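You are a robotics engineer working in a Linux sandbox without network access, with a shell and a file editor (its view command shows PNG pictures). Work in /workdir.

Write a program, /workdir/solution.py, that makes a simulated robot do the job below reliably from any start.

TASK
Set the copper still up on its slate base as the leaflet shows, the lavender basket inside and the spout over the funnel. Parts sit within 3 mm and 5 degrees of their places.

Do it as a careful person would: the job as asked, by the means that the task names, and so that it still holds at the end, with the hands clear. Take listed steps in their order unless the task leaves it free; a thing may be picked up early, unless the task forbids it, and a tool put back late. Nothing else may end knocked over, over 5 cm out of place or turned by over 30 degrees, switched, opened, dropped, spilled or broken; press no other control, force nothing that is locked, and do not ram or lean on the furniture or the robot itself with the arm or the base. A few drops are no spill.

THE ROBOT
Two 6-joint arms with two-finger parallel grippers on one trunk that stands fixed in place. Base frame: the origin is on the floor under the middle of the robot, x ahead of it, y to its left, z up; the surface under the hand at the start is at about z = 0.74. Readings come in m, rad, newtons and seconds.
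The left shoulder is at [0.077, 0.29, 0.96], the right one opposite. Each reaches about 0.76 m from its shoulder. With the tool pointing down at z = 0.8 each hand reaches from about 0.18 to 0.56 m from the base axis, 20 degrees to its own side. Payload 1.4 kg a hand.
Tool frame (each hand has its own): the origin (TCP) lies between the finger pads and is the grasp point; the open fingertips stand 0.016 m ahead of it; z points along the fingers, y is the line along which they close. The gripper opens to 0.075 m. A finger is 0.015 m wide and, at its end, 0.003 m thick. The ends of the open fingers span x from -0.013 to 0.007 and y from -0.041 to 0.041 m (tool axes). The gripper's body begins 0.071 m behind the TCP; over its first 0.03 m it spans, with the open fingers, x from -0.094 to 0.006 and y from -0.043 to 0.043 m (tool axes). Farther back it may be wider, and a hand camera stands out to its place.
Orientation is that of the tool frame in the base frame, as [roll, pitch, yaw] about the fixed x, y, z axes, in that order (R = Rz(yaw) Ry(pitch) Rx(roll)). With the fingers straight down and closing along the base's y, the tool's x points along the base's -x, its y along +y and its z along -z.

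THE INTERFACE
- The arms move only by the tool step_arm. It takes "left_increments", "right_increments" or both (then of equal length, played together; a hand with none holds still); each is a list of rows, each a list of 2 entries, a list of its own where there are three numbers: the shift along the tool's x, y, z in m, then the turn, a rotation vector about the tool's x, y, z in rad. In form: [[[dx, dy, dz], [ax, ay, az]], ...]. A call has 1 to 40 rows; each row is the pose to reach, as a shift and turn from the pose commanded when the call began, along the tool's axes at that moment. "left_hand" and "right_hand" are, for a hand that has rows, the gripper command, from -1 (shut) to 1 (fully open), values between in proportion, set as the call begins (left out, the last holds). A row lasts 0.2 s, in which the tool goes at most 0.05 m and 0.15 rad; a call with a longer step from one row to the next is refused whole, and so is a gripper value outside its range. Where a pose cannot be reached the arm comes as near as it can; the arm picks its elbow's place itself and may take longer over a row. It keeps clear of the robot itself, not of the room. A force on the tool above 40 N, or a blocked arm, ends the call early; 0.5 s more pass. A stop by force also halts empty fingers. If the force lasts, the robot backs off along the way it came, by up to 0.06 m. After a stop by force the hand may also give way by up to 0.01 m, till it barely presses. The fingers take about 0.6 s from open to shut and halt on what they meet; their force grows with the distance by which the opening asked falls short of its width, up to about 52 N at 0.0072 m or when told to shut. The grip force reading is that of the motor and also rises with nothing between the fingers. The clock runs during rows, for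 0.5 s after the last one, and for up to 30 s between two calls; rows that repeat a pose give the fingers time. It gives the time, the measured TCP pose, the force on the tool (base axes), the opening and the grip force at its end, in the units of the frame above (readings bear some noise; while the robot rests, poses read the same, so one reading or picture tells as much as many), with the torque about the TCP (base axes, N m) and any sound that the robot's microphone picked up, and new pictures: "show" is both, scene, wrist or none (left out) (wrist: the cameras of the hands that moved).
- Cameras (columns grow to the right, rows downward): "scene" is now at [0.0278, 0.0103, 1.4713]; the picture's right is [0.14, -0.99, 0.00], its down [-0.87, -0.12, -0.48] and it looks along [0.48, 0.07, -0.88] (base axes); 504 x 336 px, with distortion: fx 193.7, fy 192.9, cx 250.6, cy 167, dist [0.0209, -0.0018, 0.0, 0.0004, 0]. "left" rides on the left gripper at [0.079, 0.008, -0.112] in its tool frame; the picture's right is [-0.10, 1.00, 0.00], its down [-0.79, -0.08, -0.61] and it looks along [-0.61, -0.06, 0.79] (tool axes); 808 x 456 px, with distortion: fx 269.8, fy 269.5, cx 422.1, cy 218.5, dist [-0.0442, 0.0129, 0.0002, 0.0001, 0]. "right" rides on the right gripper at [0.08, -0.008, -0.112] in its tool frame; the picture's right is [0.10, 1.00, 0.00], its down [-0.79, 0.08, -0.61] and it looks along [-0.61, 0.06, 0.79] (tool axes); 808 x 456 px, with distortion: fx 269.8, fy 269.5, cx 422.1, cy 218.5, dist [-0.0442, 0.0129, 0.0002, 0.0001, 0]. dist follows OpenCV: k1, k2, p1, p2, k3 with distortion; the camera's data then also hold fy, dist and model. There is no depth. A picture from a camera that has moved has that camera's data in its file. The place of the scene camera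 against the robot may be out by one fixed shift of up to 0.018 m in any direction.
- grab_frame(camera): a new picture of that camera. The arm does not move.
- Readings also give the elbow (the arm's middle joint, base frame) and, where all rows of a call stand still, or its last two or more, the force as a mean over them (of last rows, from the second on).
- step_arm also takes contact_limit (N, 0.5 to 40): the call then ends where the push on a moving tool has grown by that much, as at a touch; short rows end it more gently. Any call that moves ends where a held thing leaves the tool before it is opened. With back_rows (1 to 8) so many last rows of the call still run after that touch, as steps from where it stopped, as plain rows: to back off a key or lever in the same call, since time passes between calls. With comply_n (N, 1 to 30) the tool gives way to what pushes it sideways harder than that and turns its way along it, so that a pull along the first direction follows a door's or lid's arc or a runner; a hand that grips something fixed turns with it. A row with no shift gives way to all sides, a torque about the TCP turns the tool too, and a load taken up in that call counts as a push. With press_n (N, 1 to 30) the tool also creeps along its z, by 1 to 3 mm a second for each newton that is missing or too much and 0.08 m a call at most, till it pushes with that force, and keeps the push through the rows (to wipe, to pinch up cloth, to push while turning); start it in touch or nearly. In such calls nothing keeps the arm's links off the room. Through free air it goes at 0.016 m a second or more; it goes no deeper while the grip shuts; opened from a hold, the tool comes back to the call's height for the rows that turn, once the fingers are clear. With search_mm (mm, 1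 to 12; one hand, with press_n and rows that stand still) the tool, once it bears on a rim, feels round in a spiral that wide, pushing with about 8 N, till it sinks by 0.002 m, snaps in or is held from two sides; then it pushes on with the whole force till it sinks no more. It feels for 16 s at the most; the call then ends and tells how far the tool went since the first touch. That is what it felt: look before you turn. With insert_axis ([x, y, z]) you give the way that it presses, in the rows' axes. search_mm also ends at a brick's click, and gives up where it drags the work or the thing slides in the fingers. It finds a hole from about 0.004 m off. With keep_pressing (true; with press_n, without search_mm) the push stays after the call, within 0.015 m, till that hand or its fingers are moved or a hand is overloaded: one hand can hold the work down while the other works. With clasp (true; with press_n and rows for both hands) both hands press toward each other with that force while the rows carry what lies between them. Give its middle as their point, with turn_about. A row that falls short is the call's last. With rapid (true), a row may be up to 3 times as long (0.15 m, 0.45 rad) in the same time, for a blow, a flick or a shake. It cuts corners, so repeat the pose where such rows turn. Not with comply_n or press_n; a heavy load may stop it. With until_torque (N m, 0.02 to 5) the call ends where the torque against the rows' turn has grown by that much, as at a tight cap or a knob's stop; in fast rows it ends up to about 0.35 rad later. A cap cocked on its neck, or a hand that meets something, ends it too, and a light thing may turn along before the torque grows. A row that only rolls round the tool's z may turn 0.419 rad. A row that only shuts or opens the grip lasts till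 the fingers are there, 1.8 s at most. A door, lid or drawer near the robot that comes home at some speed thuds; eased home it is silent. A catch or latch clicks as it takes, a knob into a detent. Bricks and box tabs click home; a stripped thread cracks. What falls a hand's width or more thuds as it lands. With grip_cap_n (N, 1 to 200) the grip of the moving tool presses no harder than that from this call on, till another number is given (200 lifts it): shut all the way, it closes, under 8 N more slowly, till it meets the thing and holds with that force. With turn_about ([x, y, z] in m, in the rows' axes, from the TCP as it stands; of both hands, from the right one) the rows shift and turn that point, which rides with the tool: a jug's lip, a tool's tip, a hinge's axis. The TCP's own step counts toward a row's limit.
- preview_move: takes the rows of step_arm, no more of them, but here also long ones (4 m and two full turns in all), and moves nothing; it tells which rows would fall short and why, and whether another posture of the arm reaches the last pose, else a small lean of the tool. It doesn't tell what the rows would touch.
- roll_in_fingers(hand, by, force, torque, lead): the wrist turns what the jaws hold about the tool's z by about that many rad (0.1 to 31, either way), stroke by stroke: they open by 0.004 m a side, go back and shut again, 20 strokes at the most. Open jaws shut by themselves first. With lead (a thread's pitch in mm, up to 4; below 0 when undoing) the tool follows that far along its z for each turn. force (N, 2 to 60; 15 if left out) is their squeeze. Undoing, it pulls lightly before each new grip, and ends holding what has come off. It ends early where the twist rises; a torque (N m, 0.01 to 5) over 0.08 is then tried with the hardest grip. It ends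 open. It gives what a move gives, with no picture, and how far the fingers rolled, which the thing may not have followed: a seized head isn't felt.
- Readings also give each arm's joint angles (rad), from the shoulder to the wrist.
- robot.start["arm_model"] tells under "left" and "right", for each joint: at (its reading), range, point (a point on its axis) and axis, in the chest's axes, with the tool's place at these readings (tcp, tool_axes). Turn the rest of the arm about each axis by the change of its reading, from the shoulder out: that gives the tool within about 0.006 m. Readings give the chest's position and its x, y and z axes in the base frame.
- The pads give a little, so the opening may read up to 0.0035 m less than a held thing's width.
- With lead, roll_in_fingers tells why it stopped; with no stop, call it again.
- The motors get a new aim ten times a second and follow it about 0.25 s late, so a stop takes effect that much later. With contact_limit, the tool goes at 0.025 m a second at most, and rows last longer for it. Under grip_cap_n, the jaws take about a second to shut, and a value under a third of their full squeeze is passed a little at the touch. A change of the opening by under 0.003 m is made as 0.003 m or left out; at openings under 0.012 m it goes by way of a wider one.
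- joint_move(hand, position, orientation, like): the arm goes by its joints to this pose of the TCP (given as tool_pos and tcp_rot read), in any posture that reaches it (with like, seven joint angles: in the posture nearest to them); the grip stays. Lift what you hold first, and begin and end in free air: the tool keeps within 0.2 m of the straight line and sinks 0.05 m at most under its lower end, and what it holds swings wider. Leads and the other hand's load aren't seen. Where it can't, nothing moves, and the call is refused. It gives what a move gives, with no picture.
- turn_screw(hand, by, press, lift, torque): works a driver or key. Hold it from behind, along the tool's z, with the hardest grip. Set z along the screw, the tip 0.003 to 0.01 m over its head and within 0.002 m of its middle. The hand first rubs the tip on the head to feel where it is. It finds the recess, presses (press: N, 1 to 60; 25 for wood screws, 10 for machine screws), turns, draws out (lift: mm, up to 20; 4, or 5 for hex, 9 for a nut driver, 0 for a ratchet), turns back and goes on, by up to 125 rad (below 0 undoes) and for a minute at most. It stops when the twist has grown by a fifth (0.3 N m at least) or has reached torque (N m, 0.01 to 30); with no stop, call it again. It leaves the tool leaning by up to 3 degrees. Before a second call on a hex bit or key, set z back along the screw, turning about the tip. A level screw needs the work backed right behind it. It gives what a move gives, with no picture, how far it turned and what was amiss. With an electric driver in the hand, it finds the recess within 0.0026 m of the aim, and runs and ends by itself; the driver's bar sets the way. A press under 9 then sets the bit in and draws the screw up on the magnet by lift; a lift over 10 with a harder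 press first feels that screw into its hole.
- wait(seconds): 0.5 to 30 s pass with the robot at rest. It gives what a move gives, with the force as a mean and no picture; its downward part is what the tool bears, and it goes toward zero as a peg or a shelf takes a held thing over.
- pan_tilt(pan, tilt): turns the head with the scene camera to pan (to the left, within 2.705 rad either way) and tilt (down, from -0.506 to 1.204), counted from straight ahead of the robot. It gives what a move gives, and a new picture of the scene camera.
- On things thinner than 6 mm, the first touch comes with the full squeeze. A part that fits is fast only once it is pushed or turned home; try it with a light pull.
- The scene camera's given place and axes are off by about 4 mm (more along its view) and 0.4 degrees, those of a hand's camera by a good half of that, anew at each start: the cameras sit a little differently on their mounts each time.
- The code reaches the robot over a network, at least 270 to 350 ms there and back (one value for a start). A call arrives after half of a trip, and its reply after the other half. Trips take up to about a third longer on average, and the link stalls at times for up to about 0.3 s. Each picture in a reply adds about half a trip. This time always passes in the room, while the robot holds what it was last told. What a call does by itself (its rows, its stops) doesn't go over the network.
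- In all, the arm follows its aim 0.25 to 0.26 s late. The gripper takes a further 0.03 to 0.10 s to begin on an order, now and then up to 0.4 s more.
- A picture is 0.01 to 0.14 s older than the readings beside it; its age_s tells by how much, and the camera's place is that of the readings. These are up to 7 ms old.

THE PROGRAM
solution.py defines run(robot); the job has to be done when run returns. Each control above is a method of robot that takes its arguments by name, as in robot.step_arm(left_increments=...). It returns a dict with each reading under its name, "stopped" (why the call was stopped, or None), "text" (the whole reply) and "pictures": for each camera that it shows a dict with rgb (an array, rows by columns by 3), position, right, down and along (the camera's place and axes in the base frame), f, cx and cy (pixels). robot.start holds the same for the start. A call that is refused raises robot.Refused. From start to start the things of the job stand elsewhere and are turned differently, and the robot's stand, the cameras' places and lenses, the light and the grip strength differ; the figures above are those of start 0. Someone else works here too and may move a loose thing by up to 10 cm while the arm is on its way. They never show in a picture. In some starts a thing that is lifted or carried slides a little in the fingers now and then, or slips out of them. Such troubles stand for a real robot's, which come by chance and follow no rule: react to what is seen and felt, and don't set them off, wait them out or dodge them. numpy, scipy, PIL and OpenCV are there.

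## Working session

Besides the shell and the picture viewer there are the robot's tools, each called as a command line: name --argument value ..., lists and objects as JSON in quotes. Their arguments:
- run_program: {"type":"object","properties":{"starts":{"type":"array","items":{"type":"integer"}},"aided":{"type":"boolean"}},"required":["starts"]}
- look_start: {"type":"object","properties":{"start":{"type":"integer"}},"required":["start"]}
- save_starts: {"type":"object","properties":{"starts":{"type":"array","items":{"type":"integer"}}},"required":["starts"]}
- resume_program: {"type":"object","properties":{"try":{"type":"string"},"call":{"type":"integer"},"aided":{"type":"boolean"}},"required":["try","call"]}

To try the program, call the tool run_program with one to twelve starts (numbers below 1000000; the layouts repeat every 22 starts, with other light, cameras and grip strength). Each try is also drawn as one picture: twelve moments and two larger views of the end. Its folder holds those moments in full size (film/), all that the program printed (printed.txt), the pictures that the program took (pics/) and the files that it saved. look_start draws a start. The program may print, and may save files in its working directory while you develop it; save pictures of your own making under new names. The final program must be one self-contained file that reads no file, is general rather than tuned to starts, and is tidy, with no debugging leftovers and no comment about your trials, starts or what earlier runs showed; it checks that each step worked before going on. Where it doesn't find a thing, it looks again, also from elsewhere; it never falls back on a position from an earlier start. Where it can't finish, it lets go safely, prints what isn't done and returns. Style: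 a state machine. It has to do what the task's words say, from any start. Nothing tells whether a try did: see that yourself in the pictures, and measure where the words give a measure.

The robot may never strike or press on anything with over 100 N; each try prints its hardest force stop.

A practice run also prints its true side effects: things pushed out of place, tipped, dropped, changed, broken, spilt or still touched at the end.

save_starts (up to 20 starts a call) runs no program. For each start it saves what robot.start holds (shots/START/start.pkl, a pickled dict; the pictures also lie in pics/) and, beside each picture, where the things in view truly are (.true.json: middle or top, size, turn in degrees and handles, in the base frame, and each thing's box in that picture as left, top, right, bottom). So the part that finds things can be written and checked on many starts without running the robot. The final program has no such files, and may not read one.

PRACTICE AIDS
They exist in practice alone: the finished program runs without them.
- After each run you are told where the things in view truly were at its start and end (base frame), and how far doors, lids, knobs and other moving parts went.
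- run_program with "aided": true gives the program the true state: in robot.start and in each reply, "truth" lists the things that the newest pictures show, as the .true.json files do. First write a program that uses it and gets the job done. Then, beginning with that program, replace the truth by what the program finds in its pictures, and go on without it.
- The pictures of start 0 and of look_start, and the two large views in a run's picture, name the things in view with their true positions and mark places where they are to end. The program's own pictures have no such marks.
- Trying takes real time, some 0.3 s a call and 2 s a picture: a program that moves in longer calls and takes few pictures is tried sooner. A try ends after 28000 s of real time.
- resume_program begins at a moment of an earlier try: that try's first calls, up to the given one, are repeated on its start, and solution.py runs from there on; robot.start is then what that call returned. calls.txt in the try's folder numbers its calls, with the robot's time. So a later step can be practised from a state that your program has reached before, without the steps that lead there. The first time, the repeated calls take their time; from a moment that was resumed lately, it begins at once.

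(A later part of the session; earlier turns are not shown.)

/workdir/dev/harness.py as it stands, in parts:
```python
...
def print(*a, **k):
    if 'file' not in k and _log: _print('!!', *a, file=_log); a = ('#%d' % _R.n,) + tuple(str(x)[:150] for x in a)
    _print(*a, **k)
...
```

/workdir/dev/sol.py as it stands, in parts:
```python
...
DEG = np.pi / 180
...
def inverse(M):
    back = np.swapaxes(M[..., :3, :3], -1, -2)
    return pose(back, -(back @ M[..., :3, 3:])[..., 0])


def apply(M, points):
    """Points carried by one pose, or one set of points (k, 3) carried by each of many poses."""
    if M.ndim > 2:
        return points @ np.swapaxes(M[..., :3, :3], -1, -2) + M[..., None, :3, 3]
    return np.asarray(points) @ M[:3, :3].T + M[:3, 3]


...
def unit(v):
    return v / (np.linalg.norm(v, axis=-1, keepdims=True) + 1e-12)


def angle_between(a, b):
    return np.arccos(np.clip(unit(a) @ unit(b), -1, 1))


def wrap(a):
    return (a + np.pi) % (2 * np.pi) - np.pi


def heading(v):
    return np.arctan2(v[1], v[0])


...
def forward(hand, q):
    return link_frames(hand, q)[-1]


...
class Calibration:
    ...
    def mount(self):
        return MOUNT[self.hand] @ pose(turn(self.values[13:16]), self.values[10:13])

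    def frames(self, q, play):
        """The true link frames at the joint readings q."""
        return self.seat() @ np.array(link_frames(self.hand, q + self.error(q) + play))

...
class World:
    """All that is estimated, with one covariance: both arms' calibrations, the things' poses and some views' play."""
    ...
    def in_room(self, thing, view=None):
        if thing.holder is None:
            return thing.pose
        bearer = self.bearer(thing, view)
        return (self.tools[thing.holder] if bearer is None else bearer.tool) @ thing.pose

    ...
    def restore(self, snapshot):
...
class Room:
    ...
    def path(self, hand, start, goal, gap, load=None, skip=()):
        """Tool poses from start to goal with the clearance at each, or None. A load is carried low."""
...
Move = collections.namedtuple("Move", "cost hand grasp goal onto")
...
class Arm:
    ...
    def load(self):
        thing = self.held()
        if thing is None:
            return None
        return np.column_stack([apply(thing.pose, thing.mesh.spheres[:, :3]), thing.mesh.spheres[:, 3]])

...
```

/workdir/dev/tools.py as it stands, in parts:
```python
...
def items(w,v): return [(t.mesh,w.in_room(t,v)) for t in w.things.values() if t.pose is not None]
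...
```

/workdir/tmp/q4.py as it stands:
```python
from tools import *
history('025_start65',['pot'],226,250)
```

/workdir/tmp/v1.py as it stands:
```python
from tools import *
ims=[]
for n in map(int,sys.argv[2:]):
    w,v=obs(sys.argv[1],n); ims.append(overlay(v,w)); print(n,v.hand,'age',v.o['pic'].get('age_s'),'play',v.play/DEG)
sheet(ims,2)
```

```bash
cd /workdir && cat src/50_find.py
```

```text
# ---------------------------------------------------------------- finding things

TONES = {  # brightness, redness and blueness against the table: their means and spreads
    "copper": ((-0.7, 0.46, -0.32), (0.7, 0.15, 0.27)), "brass": ((-0.65, 0.19, -0.6), (0.7, 0.11, 0.24)),
    "iron": ((-1.4, 0, 0.1), (0.42, 0.12, 0.17)), "slate": ((-0.52, -0.1, 0.16), (0.28, 0.055, 0.075)),
    "glass": ((-0.42, -0.29, 0.42), (0.35, 0.14, 0.15)), "lavender": ((-0.5, 0.13, 0.66), (0.4, 0.09, 0.18)),
    "white": ((-0.25, -0.03, 0.14), (0.6, 0.06, 0.065)), "navy": ((-0.6, -0.07, 0.3), (0.5, 0.09, 0.12)),
    "oak": ((-0.3, 0.13, -0.17), (0.45, 0.055, 0.075)), "paper": ((-0.5, -0.1, 0.2), (0.5, 0.08, 0.09)),
    "table": ((-0.15, 0.01, 0.0), (0.45, 0.05, 0.055))}
TONED_LIKE = {"steel": "white", "cork": "oak"}
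FIXTURES = ("base", "block")
ROUND = ("burner", "boiler", "basket", "dome", "flask", "funnel", "thermometer")
NEARLY_ROUND = ("wide stand", "tall stand", "pot")
LARGE = ("block", "boiler", "pot", "dome", "wide stand", "tall stand", "burner", "basket", "flask")
SMALL = ("pipe", "thermometer", "funnel")
LONG = ("block", "pipe", "thermometer")
TABLE_AREA = ((0.1, -0.58), (0.88, 0.74))


def likeness(tones, stuff):
    mean, spread = np.float32(TONES[TONED_LIKE.get(stuff, stuff)])
    return np.exp(-0.5 * np.square((tones - mean) / spread) @ np.ones(3, np.float32))


def lying(mesh, R, height=TABLE_Z):
    """The mesh turned by R, its centre over the origin and its lowest point at a height."""
    return pose(R, (*-(R @ mesh.centre)[:2], height - (mesh.corners @ R[2]).min()))


@functools.cache
def resting_rolls(name):
    """The rolls about its x axis at which a thing can rest on the table, the likeliest first."""
    if name in FIXTURES:
        return [0.0]
    if name == "pipe":
        return [91 * DEG, -91 * DEG]
    mesh, rolls = MESHES[name], np.arange(181 if name == "funnel" else 150) * DEG
    height = -((mesh.corners - mesh.mass_centre)[:, 1:] @ (np.sin(rolls), np.cos(rolls))).min(0)
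    stable = rolls[(height == ndimage.minimum_filter1d(height, 11)) & (rolls != 149 * DEG)]
    stable = list(stable) + [-roll for roll in stable if name == "pot" and roll > 0]
    return sorted(stable, key=abs)[name == "thermometer":]


def likely_rolls(name):
    """The resting rolls, and those of the pipe when it leans on something."""
    return resting_rolls(name) + [roll * DEG for roll in (0, 60, -60, 30, -30) if name == "pipe"]


def levelled(name, M):
    """The same pose; a round part that leans is spun so that its x axis is level."""
    if name in ROUND and np.hypot(*M[2, :2]) > 0.05:
        return M @ pose(rot_z(heading(M[2, :2]) - np.pi / 2))
    return M


class Volume:
    """For each stuff and each point of a grid over the table: the share of the views that show it there."""

    CELL, LEVEL, LEVELS = 4 * MM, 9 * MM, 11
    LOW_CLUTTER = 0.085

    def __init__(self, views=(), obstacles=()):
        (x0, y0), (x1, y1) = TABLE_AREA
        self.origin = np.array([x0, y0, TABLE_Z + 3 * MM])
        self.shape = (self.LEVELS, int((x1 - x0) / self.CELL), int((y1 - y0) / self.CELL))
        level, row, column = np.indices(self.shape).reshape(3, -1)
        self.points = np.float32(self.origin + np.column_stack([row * self.CELL, column * self.CELL, level * self.LEVEL]))
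        self.coarse = np.ravel_multi_index((level - level % 2, row - row % 2, column - column % 2), self.shape)
        self.places = self.points[:self.shape[1] * self.shape[2], :2]
        self.sums = {stuff: np.zeros(self.shape, np.float32) for stuff in TONES}
        self.total = np.full(self.shape, 0.3, np.float32)
        self.on_table, self.barred = np.ones(self.shape[1:], bool), np.zeros(self.shape[1:], bool)
        for view in views:
            self.add(view, obstacles)

    def add(self, view, obstacles):
        uv, seen = map(np.concatenate, zip(*map(view.sees, np.array_split(self.points, 24))))
        tested = seen & (self.coarse == np.arange(len(seen)))
        tested[tested] = ~in_sight(view.eye, self.points[tested], obstacles)
        seen = np.flatnonzero(seen & ~tested[self.coarse])
        weight = np.minimum(0.3 ** 2 / np.square(self.points[seen] - np.float32(view.eye)).sum(1), 1)
        tones = view.tones(uv[seen])
        self.total.ravel()[seen] += weight
        for stuff, sums in self.sums.items():
            sums.ravel()[seen] += weight * likeness(tones, stuff)

    def share(self, stuff):
        return self.sums[stuff] / self.total

    def table_edges(self):
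        """The x of the table's near edge and the y of its right edge."""
        bare, (xs, ys) = self.share("table")[0], self.places.T.reshape((2,) + self.shape[1:])
        xs, ys = xs[:, 0], ys[0]
        near = xs[np.argmax(np.percentile(bare[:, (ys > -0.15) & (ys < 0.5)], 70, axis=1) > 0.5)]
        along = np.percentile(bare[(xs > near + 0.01) & (xs < near + 0.45)], 80, axis=0)
        step = ndimage.gaussian_filter1d(along, 1.5, order=1) * (ndimage.minimum_filter1d(along, 9) < 0.55)
        beyond = np.maximum.accumulate(ndimage.uniform_filter1d(along, 7)) < 0.65
        return near, ys[np.argmax(step * ndimage.maximum_filter1d(beyond, 9))]

    def keep_to_table(self, near, right):
        self.on_table = (self.places > (near - 15 * MM, right - 15 * MM)).all(1).reshape(self.shape[1:])

    def footprint(self, mesh, M, margin=8 * MM):
        near = np.flatnonzero(np.linalg.norm(self.places - apply(M, mesh.centre)[:2], axis=1) < mesh.radius)
        free = np.ones(self.shape[1:], bool)
        free.ravel()[near] = np.isnan(mesh.tops(M, self.places[near])[0])
        return (ndimage.distance_transform_edt(free) * self.CELL <= margin) & ~free.all()

    def large_things(self, world):
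        """The cells under large things other than the known ones."""
        covered = (self.share("table")[0] < 0.25) & self.on_table
        for thing in world.things.values():
            if thing.pose is not None:
                covered &= ~self.footprint(thing.mesh, thing.pose, (20 if thing.name in SMALL else 8) * MM)
        return ndimage.binary_opening(covered, np.ones((15, 15)))

    def clutter(self, covered):
        """The heights of large things that are no parts: sheets at the back lean away, the rest are low."""
        labels, rows = ndimage.label(covered)[0], np.arange(self.shape[1])[:, None]
        behind = covered & np.isin(labels, labels[-12:])
        front = ndimage.median_filter(np.where(behind.any(0), behind.argmax(0), len(rows)), 45)
        paper = (self.share("paper")[0] * ((rows >= front) & (rows < front + 15))).sum(0) / 15
        front = np.where(ndimage.grey_closing(paper, 25) > 0.2, front, len(rows))
        depth = np.maximum(rows + 1 - ndimage.minimum_filter1d(front, 3), 0) * self.CELL
        return np.maximum(np.minimum(1.9 * depth, 0.28), self.LOW_CLUTTER * (covered & ~behind))

    def probes(self, mesh, M):
        """Points in a thing's faces and on the table beside it, each with a stuff to look for and a weight."""
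        random = np.random.default_rng(0)
        shown = mesh.area * np.clip(mesh.normal @ M[2, :3] + 0.8, 0, 1)
        face = random.choice(len(shown), 1500, p=shown / shown.sum())
        mix = random.dirichlet(np.ones(4) / 2, len(face))
        points = apply(M, np.einsum("nk,nkd->nd", mix, mesh.quads[face]) - 1.5 * MM * mesh.normal[face])
        stuff = np.array([TONED_LIKE.get(s, s) for s in mesh.stuff[face]])
        usable = (points[:, 2] < self.origin[2] + self.LEVELS * self.LEVEL) & np.isin(stuff, list(TONES))
        kinds, counts = np.unique(stuff[usable], return_counts=True)
        bearing = random.uniform(0, 2 * np.pi, len(points))
        beside = (points[:, :2] + 16 * MM * np.column_stack([np.cos(bearing), np.sin(bearing)]))[usable]
        beside = beside[np.isnan(mesh.tops(M, beside)[0]) & (cKDTree(points[:, :2]).query(beside)[0] > 7 * MM)]
        probes = []
        for kind, weight in zip(kinds, counts ** 0.7 / (counts ** 0.7).sum()):
            inner = points[usable & (stuff == kind)][:int(80 * weight) + 3]
            outer = random.permutation(beside)[:int(40 * weight) + 3]
            for sought, within, without in ((kind, 1.0, -0.6), ("table", -0.5, 0.4)):
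                probes += [(p[:2], p[2], sought, within * weight / len(inner)) for p in inner]
                probes += [(p, TABLE_Z, sought, without * weight / len(outer)) for p in outer]
        return probes

    def peaks(self, mesh, M, yaws, count):
        """The places where a thing, resting as M and turned to one of the yaws, best matches the colours."""
        probes = self.probes(mesh, M)
        pad = int(max(np.linalg.norm(probe[0]) for probe in probes) / self.CELL) + 2
        shares = {stuff: np.where(self.barred, np.float32(0.5 * (stuff == "table")), self.share(stuff))
                  for stuff in {probe[2] for probe in probes}}
        padded = {stuff: np.pad(share, ((0, 0), (pad, pad), (pad, pad)), "edge") for stuff, share in shares.items()}
        scores = np.repeat(np.float32((self.on_table & ~self.barred) - 1.0)[None], len(yaws), 0)
        for score, yaw in zip(scores, yaws):
            R = rot_z(yaw)[:2, :2] / self.CELL
            for xy, z, stuff, weight in probes:
                i, j = np.round(R @ xy).astype(int) + pad
                level = min(max(round((z - self.origin[2]) / self.LEVEL), 0), self.LEVELS - 1)
                score += np.float32(weight) * padded[stuff][level, i:i + self.shape[1], j:j + self.shape[2]]
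        found = []
        for _ in range(count):
            k, i, j = np.unravel_index(scores.argmax(), scores.shape)
            found.append((scores[k, i, j], pose(rot_z(yaws[k]), (*self.origin[:2] + (i * self.CELL, j * self.CELL), 0)) @ M))
            scores[np.abs(wrap(yaws - yaws[k])) < 35 * DEG, max(i - 4, 0):i + 5, max(j - 4, 0):j + 5] = -1
        return found


def candidates(volume, name, rolls, heights=(TABLE_Z,)):
    """Likely poses of a thing: the best of each way of resting first, then the others."""
    mesh, found = MESHES[name], []
    for roll, height in itertools.product(rolls, heights):
        standing = abs(np.sin(roll)) < 0.01
        span = 1 if standing and name in ROUND + ("pot",) else 90 if standing and "stand" in name else 360
        yaws = np.arange(0, span, 6 if mesh.radius > 0.08 else 15) * DEG
        peaks = volume.peaks(mesh, lying(mesh, rot_x(roll), height), yaws, 6)
        found += [(score - 0.04 * rank, M) for rank, (score, M) in enumerate(peaks)]
    yield from [M for _, M in sorted(found, key=lambda entry: -entry[0])][:16]


def racked(world, name):
    """The poses in which a small part may stand in the holes of the oak block."""
    block = world.things["block"].pose
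    if block is None or name not in SMALL:
        return []
    if name == "pipe":
        return [block @ shift(HOLES[0] * MM - 0.14, 0, 0.045)]
    return [block @ shift(x * MM, 0, 0.006) for x in HOLES]


def askew(name, seat):
    """The poses of a part on its seat: straight, and caught on the rim to each side."""
    tilt = min(np.arctan2(SEATS[name].depth, MESHES[name].radius), 25 * DEG)
    lean = shift(z=SEATS[name].depth / 2) @ pose(rot_y(tilt))
    return [seat] + [seat @ pose(rot_z(yaw)) @ lean @ pose(rot_z(-yaw)) for yaw in np.arange(6) * np.pi / 3]


def best_views(world, views, name, M, count):
    """The views that show most of a thing, and from nearest by."""
    corners, obstacles = MESHES[name].corners, world.obstacles(but=name)
    points, worth = apply(M, corners[::len(corners) // 40 + 1]), []
    for view in views:
        seen = in_sight(view.eye, points[view.sees(points)[1]], obstacles).sum() / len(points)
        worth.append(seen ** 2 / np.linalg.norm(view.eye - points.mean(0)))
    return [views[k] for k in np.argsort(worth)[::-1][:count] if worth[k] > 0.1]


def colour_match(world, views, name):
    """How well the pixels just within a thing's rim have the tones of its stuffs."""
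    values = []
    for view in views:
        outline = world.outline(view, name)
        tones = view.tones(outline.uv - 1.7 * outline.normal)
        for stuff in set(outline.stuff) & (set(TONES) | set(TONED_LIKE)):
            values += list(likeness(tones[outline.rim & (outline.stuff == stuff)], stuff))
    return np.mean(values) if values else 0.0


def best_spin(world, views, name, spins):
    """Of some turns of a nearly round thing about its axis, the one that puts its legs or its spout on edges."""
    thing, merits = world.things[name], np.zeros(len(spins))
    for k, view in itertools.product(range(len(spins)), views):
        outline = world.outline(view, name, world.in_room(thing, view) @ pose(rot_z(spins[k])))
        if len(outline.only(~outline.round)):
            within, beside = (likeness(view.tones(outline.uv + step * outline.normal), outline.stuff[0]) for step in (-1.5, 2))
            merits[k] += (1 / (1 + (view.distance_to_edge(outline.uv, outline.normal) / 1.5) ** 2) - 0.4 + within - beside).sum()
    return spins[merits.argmax()] if merits.max() > 3 else 0.0


def shows_spin(world, view, name):
    """Whether a view can tell a small turn of a thing; the pot's spout, seen from its side, moves along the sight."""
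    sight = apply(inverse(world.in_room(world.things[name], view)), view.eye) - (0.06 * (name == "pot"), 0, 0.02)
    return name in NEARLY_ROUND and np.linalg.norm(sight) < 0.3 and (name != "pot" or abs(unit(sight)[1]) < 0.72)


def settle(world, name, slack=3 * MM, topple=4 * DEG):
    """Sets a thing down at its fitted pose, firmly if it rests on the table in one of its usual ways."""
    mesh, M = MESHES[name], levelled(name, world.things[name].pose)
    low = apply(M, mesh.corners)[:, 2].min() - TABLE_Z
    for roll in resting_rolls(name):
        if name in FIXTURES or (angle_between(M[2, :3], rot_x(roll)[2]) < topple and abs(low) < 3 * MM):
            M = shift(*apply(M, mesh.centre)[:2]) @ lying(mesh, rot_z(heading(M[:3, 0])) @ rot_x(roll))
            tip = (0.1 if abs(np.sin(roll)) < 0.01 else 0.7) * DEG
            return world.put(name, M, [slack, slack, 0.3 * MM, tip, tip, 10 * DEG], about=mesh.centre)
    world.put(name, M, [slack] * 3 + [10 * DEG] * 3, about=mesh.centre)


def end_for_end(name, M):
    """The pose of a long thing that covers the same place the other way round."""
    axis, point = ((0.142, 0, 0.99), np.array([73, 0, 15.5]) * MM) if name == "pipe" else (M[2, :3], MESHES[name].centre)
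    return M @ shift(*point) @ pose(turn(np.pi * unit(np.array(axis)))) @ shift(*-point)


def locate(world, views, name, poses):
    """Tries poses for a thing against the views, and keeps the best one if it is good enough."""
    def attempt(M):
        chosen = best_views(world, views, name, M, 5)
        if not chosen:
            return 0.0, M
        world.put(name, M, spread, about=mesh.centre)
        world.fit(chosen, [name], (3, 2), search=True)
        share, count = world.support(chosen, name)
        result = share * min(1, count / 40) + 0.5 * colour_match(world, chosen, name), world.things[name].pose
        world.restore(before)
        return result

    mesh, before, best = MESHES[name], world.snapshot(), (0.0, np.eye(4))
    spread = [5 * MM, 5 * MM, 0.3 * MM, 0.1 * DEG, 0.1 * DEG, 4 * DEG] if name in FIXTURES else \
        [3.5 * MM, 3.5 * MM, 3 * MM, 6 * DEG, 6 * DEG, (4 if mesh.radius > 0.08 else 12) * DEG]
    for tried, M in enumerate(poses):
        best = max(best, attempt(M), key=lambda entry: entry[0])
        if best[0] > 1.0 and tried >= 2 or best[0] > 1.15:
            break
    for _ in range(2):
        if 0.5 < best[0] < 1.15:
            others = [best[1], end_for_end(name, best[1])][:1 + (name in LONG)]
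            best = max(best, *map(attempt, others), key=lambda entry: entry[0])
    if best[0] < (0.72 if name in FIXTURES else 0.8):
        return False
    world.things[name].pose, world.things[name].holder = best[1], None
    chosen = best_views(world, views, name, best[1], 8)
    if name in NEARLY_ROUND:
        spin = best_spin(world, chosen[:6], name, np.arange(0, 360 if name == "pot" else 90, 3) * DEG)
        world.things[name].pose = best[1] @ pose(rot_z(spin))
    settle(world, name)
    world.fit(chosen, [name], (3, 2, 1.5))
    return True


def locate_base(world, views):
    """Finds the base in pictures of arms that are not yet calibrated, and calibrates them on it."""
    before, best = world.snapshot(), (0.0, None)
    for M in candidates(Volume(views), "base", [0.0]):
        for M in (M, M @ pose(rot_z(np.pi))):
            world.put("base", M, [10 * MM, 10 * MM, 0.3 * MM, 0.1 * DEG, 0.1 * DEG, 3.5 * DEG])
            chosen = best_views(world, views, "base", M, 4)
            merit = sum(align(world, view, ["base"], 0.7) for view in chosen) / 4
            if merit > best[0]:
                best = merit, world.snapshot(), chosen
            world.restore(before)
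        if best[0] > 0.8:
            break
    if best[0] < 0.4:
        return False
    world.restore(best[1])
    left = [view for view in best_views(world, views, "base", world.things["base"].pose, len(views)) if view not in best[2]]
    for _ in range(2):
        left = [view for view in left if not align(world, view, ["base"], 0.7)]
    return True


def fit_afresh(world, views):
    """One fit of both arms and all known things to all views, free of the order in which they were found."""
    names = world.known()
    world.covariance = linalg.block_diag(world.first_covariance, *(np.diag(Calibration.PLAY ** 2) for _ in world.views))
    for name in names:
        settle(world, name, 0.2)
    moved = [arm.values - arm.USUAL for arm in world.arms.values()] + [np.zeros(6 * len(MESHES))] + [v.play for v in world.views]
    world.fit(views, names, (3, 2, 2, 1.5), fingers=True, moved=np.concatenate(moved))


def align(world, view, names, least):
    """Fits one view to known things. Gives the share of their rims on edges, or 0 and no change below the least."""
    before = world.snapshot()
    world.fit([view], names, search=True)
    shares, counts = np.transpose([world.support([view], name) for name in names])
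    share = shares @ counts / max(counts.sum(), 40)
    if share < least:
        world.restore(before)
    return share if share >= least else 0.0


def misfits(world, view, name):
    share, count = world.support([view], name)
    return count >= 30 and share < 0.5


def gone(world, view, name):
    """Whether a good part of a thing should show, and does not even by its colour."""
    return world.support([view], name)[1] >= 50 and colour_match(world, [view], name) < 0.4


def refit(world, views, name):
    """Fits one thing by itself, with ever more slack while it fits poorly. Tells whether it was found."""
    thing, before = world.things[name], world.snapshot()
    best, looseness = (-1.0,), np.repeat([2.2 * MM, 4 * DEG], 3)
    if thing.holder is None and apply(thing.pose, thing.mesh.corners)[:, 2].min() < TABLE_Z + 3 * MM:
        looseness[2:5] /= 10
    for slack in (0, 1, 2.5):
        world.restore(before)
        if slack:
            world.put(name, thing.pose, slack * looseness, thing.holder, thing.mesh.centre)
        world.fit(views, [name], search=True)
        spin = best_spin(world, [view for view in views if shows_spin(world, view, name)], name, np.arange(-30, 31, 1.5) * DEG)
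        if abs(spin) > 2 * DEG:
            spread = [0.7 * MM] * 3 + [0.7 * DEG, 0.7 * DEG, 2 * DEG]
            world.put(name, thing.pose @ pose(rot_z(spin)), spread, thing.holder, thing.mesh.centre)
            world.fit(views, [name], (2, 1.5))
        share, count = world.support(views, name)
        if count < 30 and not slack:
            return True
        merit = share * min(1, count / 30) - 0.14 * (slack > 0)
        if merit > best[0]:
            best = merit, world.snapshot()
        if best[0] > 0.75:
            break
    found = best[0] > 0.48
    world.restore(best[1] if found else before)
    return found
```

```bash
cd /workdir && cat > tmp/q6.py <<'E'
from tools import *
D=collections.defaultdict(list)
for r in sorted(sum([glob.glob(f'runs/{p}*/') for p in sys.argv[1:]],[])):
    if not os.path.exists(r+'calls.pkl'): continue
    C={c['n']:c for c in pickle.load(open(r+'calls.pkl','rb'))}
    for f in sorted(glob.glob(r+'state*_lift.pkl')):
        s=pickle.load(open(f,'rb')); m=Move(*s['move']); name=s['job']['agenda'][0][0]; n=s['n']
        if name not in ('boiler','dome','pot','basket'): continue
        A,B=(forward(m.hand,C[k]['q']) for k in (n-1,n)); g=inverse(s['world'][2][name][0]); g0=g@inverse(B)@A
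        if abs(g[2,2])<.5: continue
        pts=np.array([(x,0,16) for x in (-8,7)])*1e-3
        lo=lambda g: apply(g,pts)[:,2].min()*1e3
        D[name].append((round(lo(g0),1),round(lo(g),1),int(np.sign(g0[2,0])*-1*angle_between(g0[:3,2],-Z)/DEG)))
for k,v in D.items(): print(k,' '.join('%.1f>%.1f(%d)'%x for x in sorted(v)))
E
./py tmp/q6.py 021 022 023 024 025 | cut -c1-900
```

```text
boiler 59.4>63.8(30) 59.4>63.9(20) 59.8>64.4(40) 59.9>66.9(29) 60.1>64.8(20) 60.2>63.8(-30) 60.3>61.9(9) 60.3>64.8(30) 60.3>64.9(-19) 60.3>65.5(39) 60.4>61.8(-19) 60.5>64.1(29) 60.6>63.4(-20) 60.8>64.0(-20) 60.9>63.3(-29) 60.9>63.7(-29) 60.9>64.9(40) 61.1>64.9(30) 61.4>62.4(-19) 61.4>62.7(9) 61.4>63.0(9) 61.4>64.3(-10) 61.5>64.7(-10) 61.6>66.9(-9) 61.8>62.7(9) 62.1>63.0(0) 62.2>64.5(-9) 62.4>62.2(0) 62.5>63.4(0) 62.5>63.6(0) 63.0>62.1(0) 63.0>62.4(0) 63.2>63.2(0) 63.3>62.5(0) 63.4>62.4(0) 63.7>63.3(0)
basket 37.8>37.5(30) 38.9>38.1(40) 39.0>39.3(29) 39.0>39.4(30) 39.2>39.8(20) 39.5>39.0(-20) 39.5>39.0(19) 39.7>39.5(-20) 39.7>39.6(30) 39.8>37.4(40) 40.0>39.8(-19) 40.1>39.9(30) 40.2>40.3(-20) 40.4>40.5(29) 40.4>40.6(9) 40.7>39.9(10) 40.8>40.8(-19) 40.9>40.8(20) 41.1>41.0(-10) 41.1>41.2(0) 41.2>39.9(-10) 41.2>40.1(10) 41.3>41.2(0) 41.4>41.9(0) 41.5>41.3(0) 41.5>41.6(0) 41.5>41.6(0) 41.7>39.9(-9) 41.7>41.6(0) 42.0>41.7(0) 42.1>42.4(0) 42.6>41.9(0) 46.6>45.7(-10)
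dome 60.0>64.7(40) 60.4>66.0(39) 60.5>65.2(39) 61.0>66.0(40) 61.2>66.8(29) 61.3>64.5(20) 61.3>67.2(29) 61.5>65.7(39) 61.5>67.5(29) 61.6>65.4(39) 61.6>67.2(30) 61.6>69.0(19) 61.8>67.0(39) 62.0>65.1(40) 62.1>65.1(19) 62.1>65.8(19) 62.2>66.6(19) 62.2>66.9(20) 62.4>65.9(9) 62.5>66.3(20) 62.6>65.5(9) 62.6>65.5(20) 62.7>67.5(9) 62.7>70.2(19) 62.9>64.6(10) 62.9>64.9(9) 62.9>65.3(9) 62.9>68.2(9) 63.0>64.7(9) 63.2>67.2(9) 63.3>66.1(9) 63.3>67.1(20) 63.5>67.4(9) 63.8>66.8(10) 64.3>68.3(10) 64.7>65.5(9)
pot 62.6>62.2(29) 63.9>64.0(39) 64.0>64.1(30) 64.3>65.2(30) 64.4>63.1(19) 64.7>64.8(19) 64.7>64.9(39) 64.8>64.5(-19) 64.8>65.2(30) 65.1>65.1(-20) 65.1>65.2(19) 65.1>65.3(19) 65.1>65.3(49) 65.2>65.1(50) 65.3>64.3(20) 65.3>65.2(29) 65.4>64.4(19) 65.4>65.3(40) 65.5>64.7(20) 65.5>65.5(-19) 65.6>65.2(20) 65.6>65.6(20) 65.7>65.7(20) 65.8>65.9(49) 65.9>66.3(49) 66.0>65.2(-19) 66.1>65.6(-19) 66.1>66.2(19) 66.2>66.2(20) 66.3>66.1(10) 66.4>66.3(-20) 66.6>66.0(-29) 66.7>66.3(20) 66.9>67.0(10) 67.2>65.5(10) 67.3>65.0(20) 67.4>66.9(-19) 69.1>67.5(0)
```

```bash
cd /workdir && sed -n 80,120p dev/tools.py | cut -c1-220; cat > tmp/q7.py <<'E'
from tools import *
for r in sorted(sum([glob.glob(f'runs/{p}*/') for p in sys.argv[1:]],[])):
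    if not os.path.exists(r+'calls.pkl'): continue
    C={c['n']:c for c in pickle.load(open(r+'calls.pkl','rb'))}; out=''
    for f in sorted(glob.glob(r+'obs*.pkl')):
        o=pickle.load(open(f,'rb')); n=int(f[-8:-4])
        if o['name']!='pot' or 'pot' not in o['truth'] or o['after'][2]['pot'][0] is None: continue
        w=World(); w.restore(o['after']); w.tools=dict(o['tools']); a=w.arms[o['hand']]; T=a.frames(o['q'],o['play'])[-1]; w.tools[o['hand']]=T
        M=w.in_room(w.things['pot']); s=apply(inverse(M),(T@a.mount())[:3,3])-(0.06,0,0.02)
        e=wrap(heading(M[:3,0])-o['truth']['pot']['yaw']*DEG)/DEG; st=C[n]['state']
        if st=='approach' and C[n+1]['state']=='approach': continue
        sd=np.sqrt(w.covariance[w.things['pot'].slot,w.things['pot'].slot].diagonal()[3:].sum())/DEG
        out+=' %s%s[%.0f,%.2f] %.0f(%.1f)'%('\n    ' if st=='approach' else '',st[:3],np.linalg.norm(s)*100,abs(unit(s)[1]),e,sd)+(' g%.1f'%(C[n]['gap']*1e3) if st=='carry' else '')
    print(r[5:-1],out.strip())
E
./py tmp/q7.py 024 025 | cut -c1-220
```

```text
    """world and view of a logged observation"""
    run=run_dir(run)
    o=pickle.load(open(f'{run}/obs{n:04d}.pkl','rb')); w=World(); w.restore(o[when]); w.tools=dict(o['tools']); h=o['hand']
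    pic=dict(o['pic'],rgb=cv2.imdecode(o['pic']['rgb'],1))
    v=View(w.arms[h],pic,o['q'] if 'q' in o else solve_joints(h,camera_pose(pic)@inverse(MOUNT[h]))[0],o['gap'])
    w.admit(v)
    if when=='after': v.play[:]=o['play']; v.update()
    w.tools[h]=v.tool; v.o=o
    return w,v
def items(w,v): return [(t.mesh,w.in_room(t,v)) for t in w.things.values() if t.pose is not None]
def rel_truth(T,B=None):
    """true poses (about mesh.centre) in the base's frame: name -> (centre, yaw, tilt)"""
    b=B or T['base']; M=up(*b['centre'][:2],b['yaw'])
    return {k:(apply(inverse(M),np.array(t['centre']))*1e3,(t['yaw']-b['yaw']+180)%360-180,t['tilt']) for k,t in T.items()}
def history(run,names,lo=0,hi=9999,flip=None):
    run=run_dir(run); B=None
    for f in sorted(glob.glob(run+'/obs*.pkl')):
        n=int(f[-8:-4]); o=pickle.load(open(f,'rb')); B=o['truth'].get('base',B)
        if not lo<=n<=hi or B is None: continue
        T=rel_truth(o['truth'],B); w=World(); w.restore(o['after']); P=o['after'][2]; h=o['hand']
        w.tools=dict(o['tools']); t=P[o['name']] if o['name'] in P else (None,None)
        w.arms[h].payload=((6,MASS[o['name']],apply(t[0],MESHES[o['name']].mass_centre)),) if t[1]==h else ()
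        w.tools[h]=w.arms[h].frames(o['q'],o['play'])[-1]; s=''
        for k in names or [o['name']]:
            if k in T and P[k][0] is not None:
                M=inverse(P['base'][0])@w.in_room(w.things[k]); c=apply(M,MESHES[k].centre)*1e3
                yaw=heading(M[:3,0])/DEG-(45 if 'stand' in k else 0); per=90 if 'stand' in k else 360
                s+=' | %s%s true %s yaw %.0f tilt %d err %s'%(k[:5],'*' if P[k][1] else '',T[k][0].round(1),T[k][1],T[k][2],(c-T[k][0]).round(1))+('' if k in ROUND else ' %.1f'%((yaw-T[k][1]+per/2)%per-per/2))
        if s: print(n,h[0],s)
def run_dir(run): return glob.glob(f'/workdir/runs/{run}*')[0] if not os.path.isdir(f'/workdir/runs/{run}') else f'/workdir/runs/{run}'
def run_views(run,w,count=16):
    """the survey views of a run, from its pics folder"""
    V=[]
    for f in sorted(glob.glob(run_dir(run)+'/pics/*.png')):
        h=f[:-4].split('_')[-1]
        if h in HANDS and not os.path.basename(f).startswith('000'):
            pic=json.load(open(f[:-4]+'.json')); pic['rgb']=cv2.imread(f)[...,::-1].copy()
            V.append(w.admit(View(w.arms[h],pic,solve_joints(h,camera_pose(pic)@inverse(MOUNT[h]))[0],0.0749),V))
            if len(V)==count: break
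    return V

024_start66 app[19,0.59] -1(0.2) car[16,0.64] -1(0.3) g23.4 sig[22,0.18] -1(0.3) cen[16,0.64] -0(0.2) rel[26,0.54] -1(0.5) che[21,0.30] -1(0.4)
024_start71 app[17,0.17] 0(0.2) car[15,0.28] 2(0.4) g21.8 car[15,0.28] 1(0.3) g21.8 sig[33,0.33] 1(0.3) cen[15,0.28] 1(0.2) rel[26,0.23] 1(0.5) che[21,0.05] 1(0.4)
024_start73 app[20,0.23] -0(0.2) car[16,0.20] 1(0.3) g21.8 car[16,0.20] 0(0.2) g21.8 sig[33,0.59] 0(0.2) cen[16,0.20] 1(0.2) rel[27,0.15] 0(0.5) che[22,0.22] -0(0.4)
024_start75 app[22,0.73] -1(0.2) car[19,0.67] -0(0.5) g22.0 car[19,0.67] -0(0.4) g22.0 rel[29,0.70] -0(0.6) 
    app[24,0.09] -0(0.3) car[20,0.20] -1(0.5) g22.0 car[20,0.21] 0(0.4) g22.0 rel[31,0.04] 1(0.5) 
    app[23,0.57] 1(0.3) car[19,0.60] 1(0.4) g23.2 sig[36,0.57] 1(0.4) cen[19,0.60] 1(0.3) rel[29,0.51] 1(0.5) che[21,0.22] 1(0.4)
024_start79 app[24,0.02] -1(0.3) car[20,0.06] 0(0.5) g21.9 car[20,0.06] 0(0.4) g21.9 sig[60,0.49] 0(0.4) cen[20,0.06] -0(0.3) rel[31,0.12] 0(0.6) che[21,0.35] -1(0.4)
024_start82 app[24,0.52] -0(0.2) car[21,0.50] -0(0.5) g21.9 car[21,0.50] -0(0.3) g21.9 sig[22,0.34] -1(0.3) cen[21,0.50] -0(0.2) rel[31,0.45] -0(0.6) che[23,0.25] -1(0.4)
024_start85 app[24,0.54] -1(0.3) car[20,0.53] 0(0.6) g23.5 sig[38,0.87] -0(0.5) cen[20,0.53] -0(0.4) rel[24,0.54] -1(0.6) che[23,0.23] -1(0.3)
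024_start87 app[18,0.92] 1(0.3) car[15,0.93] 7(0.6) g21.9 sig[62,0.57] 8(0.6) cen[15,0.93] 7(0.5) rel[25,0.91] 6(0.8) che[23,0.24] -1(0.5) che[24,0.19] -1(0.4) che[23,0.18] -1(0.3) 
    app[18,0.62] -1(0.3) car[14,0.68] 1(0.4) g23.4 sig[62,0.56] 1(0.4) cen[14,0.68] 2(0.3) rel[24,0.59] 1(0.5) che[23,0.19] 0(0.4)
025_start65 app[18,0.93] 2(0.2) car[15,0.93] 7(0.7) g22.0 sig[40,0.62] 7(0.6) cen[15,0.93] 7(0.4) rel[25,0.90] 6(0.8) che[22,0.26] -1(0.5) che[24,0.15] -1(0.4) che[24,0.19] -1(0.3) 
    app[18,0.62] -0(0.3) car[14,0.66] 1(0.3) g23.5 sig[32,0.51] 0(0.8) cen[14,0.66] 1(0.3) rel[25,0.60] 1(0.5) che[24,0.15] 1(0.4)
025_start76 app[19,0.29] 0(0.2) car[15,0.25] 0(0.3) g21.9 car[15,0.25] 1(0.2) g21.9 sig[26,0.59] 1(0.2) cen[15,0.25] 1(0.2) rel[26,0.20] 0(0.5) che[21,0.28] 0(0.3)
025_start78 app[19,0.14] 1(0.2) car[15,0.12] -1(0.4) g22.4 sig[26,0.61] -1(0.3) cen[15,0.12] -1(0.2) rel[27,0.11] -0(0.6) che[21,0.27] -0(0.4)
025_start80 app[23,0.01] -0(0.2) car[19,0.04] 1(0.6) g21.9 car[19,0.04] -0(0.4) g21.9 sig[23,0.66] -0(0.3) cen[19,0.04] 0(0.3) rel[27,0.00] -1(0.6) che[26,0.38] -1(0.4)
025_start81 app[23,0.58] -1(0.3) car[20,0.60] 2(0.4) g23.2 sig[31,0.58] 0(0.4) cen[20,0.60] 1(0.3) rel[30,0.52] 1(0.6) che[21,0.22] 0(0.4)
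025_start83 app[20,0.44] 2(0.2) car[16,0.47] 2(0.3) g23.2 sig[61,0.40] 2(0.3) cen[16,0.47] 2(0.2) rel[27,0.38] 1(0.5) che[21,0.35] 1(0.3)
025_start84 app[24,0.06] -1(0.2) car[20,0.14] -0(0.5) g22.6 sig[21,0.59] -1(0.3) cen[20,0.13] 0(0.3) rel[27,0.01] 0(0.6) che[22,0.24] 0(0.4)
025_start86 app[23,0.08] -1(0.2) car[20,0.17] 1(0.5) g21.8 car[20,0.17] 0(0.4) g21.8 sig[35,0.84] 0(0.3) cen[20,0.17] 0(0.3) rel[27,0.03] -0(0.6) che[20,0.28] -0(0.4)
```

```bash
cd /workdir && ./lg 025_start83 223 240 | cut -c1-150; echo "from tools import *
history('025_start83',['thermometer'],215,280)" > tmp/q4.py; ./py tmp/q4.py | cut -c1-150; ./py tmp/v1.py 025_start83 225 226 232 235
```

```text
 #223 r rows 10 [ 0 -1 -14 11 1 -7] F [ 0 1 -1] gap 30.4 miss [ 0.4 0.1 -1.2] 0.3deg
 OBS #223 pipe 0.90/130 d1.4 [] 0.6s
CHECK pipe #223 t=529 
 SITS [-1.8 0. 0.1] tilt 0.1 yaw 0.1
PLAN thermometer #223 t=529 
APPROACH thermometer #223 t=529 right table cost 17.0 lean 15/15
 #224 r rows 19 [ 0 9 -8 6 -1 0] F [ 0 -1 -1] gap 30.4 miss [travel] 0.7
 OBS #224 funne 0.52/21 d0.2|therm 0.94/65 d0.1 [] 0.6s
 #225 r rows 5 [ 1 -3 -8 7 -2 1] F [2 3 0] gap 30.4 miss [-0.8 -1.5 -3.6] 0.3deg
 OBS #225 therm 0.99/80 d0.1 [] 0.4s
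GRASP thermometer #225 t=539 
 #226 r rows 5 [ 3 10 -8 3 -3 0] F [-4 -8 3] gap 30.4 miss [ 0.3 -1.2 1. ] 0.2deg
 #227 r rows 2 [ 1 5 1 -6 -4 -2] F [-1 -2 0] gap 30.4 miss [-0. 1. 1.4] 0.1deg
 #228 r rows 2 [ 0 -1 13 -13 -4 -3] F [0 0 1] gap 30.4 miss [0.2 1. 1.3] 0.1deg
 #229 r rows 1 [ 2 5 2 -1 0 -2] F [ 1 3 -1] gap 16.1
!! thermometer: the fingers shut to 16 mm
RECOVER thermometer #229 t=546 
 #230 r rows 1 [-1 0 2 -2 -1 -1] F [1 1 0] gap 16.1
 #231 r rows 1 [ 0 -2 4 -4 0 0] F [0 0 0] gap 30.1
 #232 r rows 7 [-3 -4 -8 2 1 -4] F [ 0 1 -1] gap 30.1 miss [-1.2 -0.8 0.1] 0.2deg
 OBS #232 therm 0.91/77 d1.4 [] 0.5s
PLAN thermometer #232 t=550 
APPROACH thermometer #232 t=550 left table cost 19.4 lean 5/5
 #233 r rows 18 [ 2 0 -4 -1 2 3] F [0 1 0] gap 30.1 miss [travel] 1.4
 #234 l rows 15 [ -2 11 -10 5 3 3] F [-2 1 -1] gap 36.0 miss [travel] 0.4
 OBS #234 pipe 0.76/21 d1.4|therm 0.84/58 d0.1 [] 1.5s
 #235 l rows 7 [-1 8 -1 0 4 1] F [ 1 -1 1] gap 36.0 miss [-0.4 0.3 -0.1] 0.1deg
 OBS #235 therm 0.88/80 d0.1 [] 1.5s
GRASP thermometer #235 t=566 
 #236 l rows 5 [-2 7 -2 -2 3 -1] F [1 0 1] gap 36.0 miss [-0.9 1. -0.3] 0.2deg
 #237 l rows 2 [-2 6 -4 -2 3 -1] F [0 1 2] gap 36.0 miss [-0.6 0.6 -0.4] 0.2deg
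 #238 l rows 1 [-2 6 -5 0 3 -2] F [1 2 1] gap 17.0
LIFT thermometer #238 t=571 
 #239 l rows 5 [ 0 -5 -3 5 2 2] F [ 1 0 -1] gap 17.0 miss [ 1.1 -1.5 0.6] 0.3deg
CARRY thermometer #239 t=573 
 #240 l rows 22 [ 0 4 0 -3 2 -3] F [-2 -1 0] gap 17.0 miss [travel] 0.8
 OBS #240 therm 0.84/69 d0.7 [] 0.3s
LOWER thermometer #240 t=579 

217 r  | therm true [ -55.3 -178.2    9. ] yaw 33 tilt 96 err [ 0.1 -1.4 -0.4]
223 r  | therm true [ -55.3 -178.2    9. ] yaw 33 tilt 96 err [ 0.1 -1.4 -0.3]
224 r  | therm true [ -55.3 -178.2    9. ] yaw 33 tilt 96 err [-0.1 -1.4 -0.3]
225 r  | therm true [ -55.3 -178.2    9. ] yaw 33 tilt 96 err [-0.3 -1.4 -0.3]
232 r  | therm true [ -56.3 -180.1    9. ] yaw 34 tilt 96 err [-0.6 -0.5 -0.3]
234 l  | therm true [ -56.3 -180.1    9. ] yaw 34 tilt 96 err [-0.6 -0.8 -0. ]
235 l  | therm true [ -56.3 -180.1    9. ] yaw 34 tilt 96 err [-0.7 -0.8  0.1]
240 l  | therm* true [-314.   62.   31.] yaw 68 tilt 96 err [-4.2 -1.5  0.2]
247 l  | therm true [-313.1   61.     9. ] yaw 68 tilt 96 err [-3.  -0.9  0.4]
248 l  | therm true [-313.1   61.     9. ] yaw 68 tilt 96 err [-1.6 -1.8  0.6]
249 l  | therm true [-313.1   61.     9. ] yaw 68 tilt 96 err [-1.7 -2.   0.7]
255 l  | therm* true [-92.    1.2 293. ] yaw 162 tilt 1 err [-0.7 -1.5  0.9]
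264 l  | therm* true [-92.    1.2 273. ] yaw 162 tilt 1 err [-1.2 -1.5  0.6]
270 l  | therm true [-91.    2.2 272. ] yaw 162 tilt 0 err [-1.7 -3.2  0.8]
271 l  | therm true [-91.    2.2 272. ] yaw 162 tilt 0 err [-1.6 -1.7  1.1]
273 r  | therm true [-91.    2.2 272. ] yaw 162 tilt 0 err [-1.3 -1.5  1.1]
225 right age 0.091 play [-0.12  0.    0.03 -0.03 -0.    0.01]Traceback (most recent call last):
  File "/workdir/tmp/v1.py", line 4, in <module>
    w,v=obs(sys.argv[1],n); ims.append(overlay(v,w)); print(n,v.hand,'age',v.o['pic'].get('age_s'),'play',v.play/DEG)
        ~~~^^^^^^^^^^^^^^^
  File "/workdir/dev/tools.py", line 82, in obs
    o=pickle.load(open(f'{run}/obs{n:04d}.pkl','rb')); w=World(); w.restore(o[when]); w.tools=dict(o['tools']); h=o['hand']
                  ~~~~^^^^^^^^^^^^^^^^^^^^^^^^^^^^^^
FileNotFoundError: [Errno 2] No such file or directory: '/workdir/runs/025_start83/obs0226.pkl'
```

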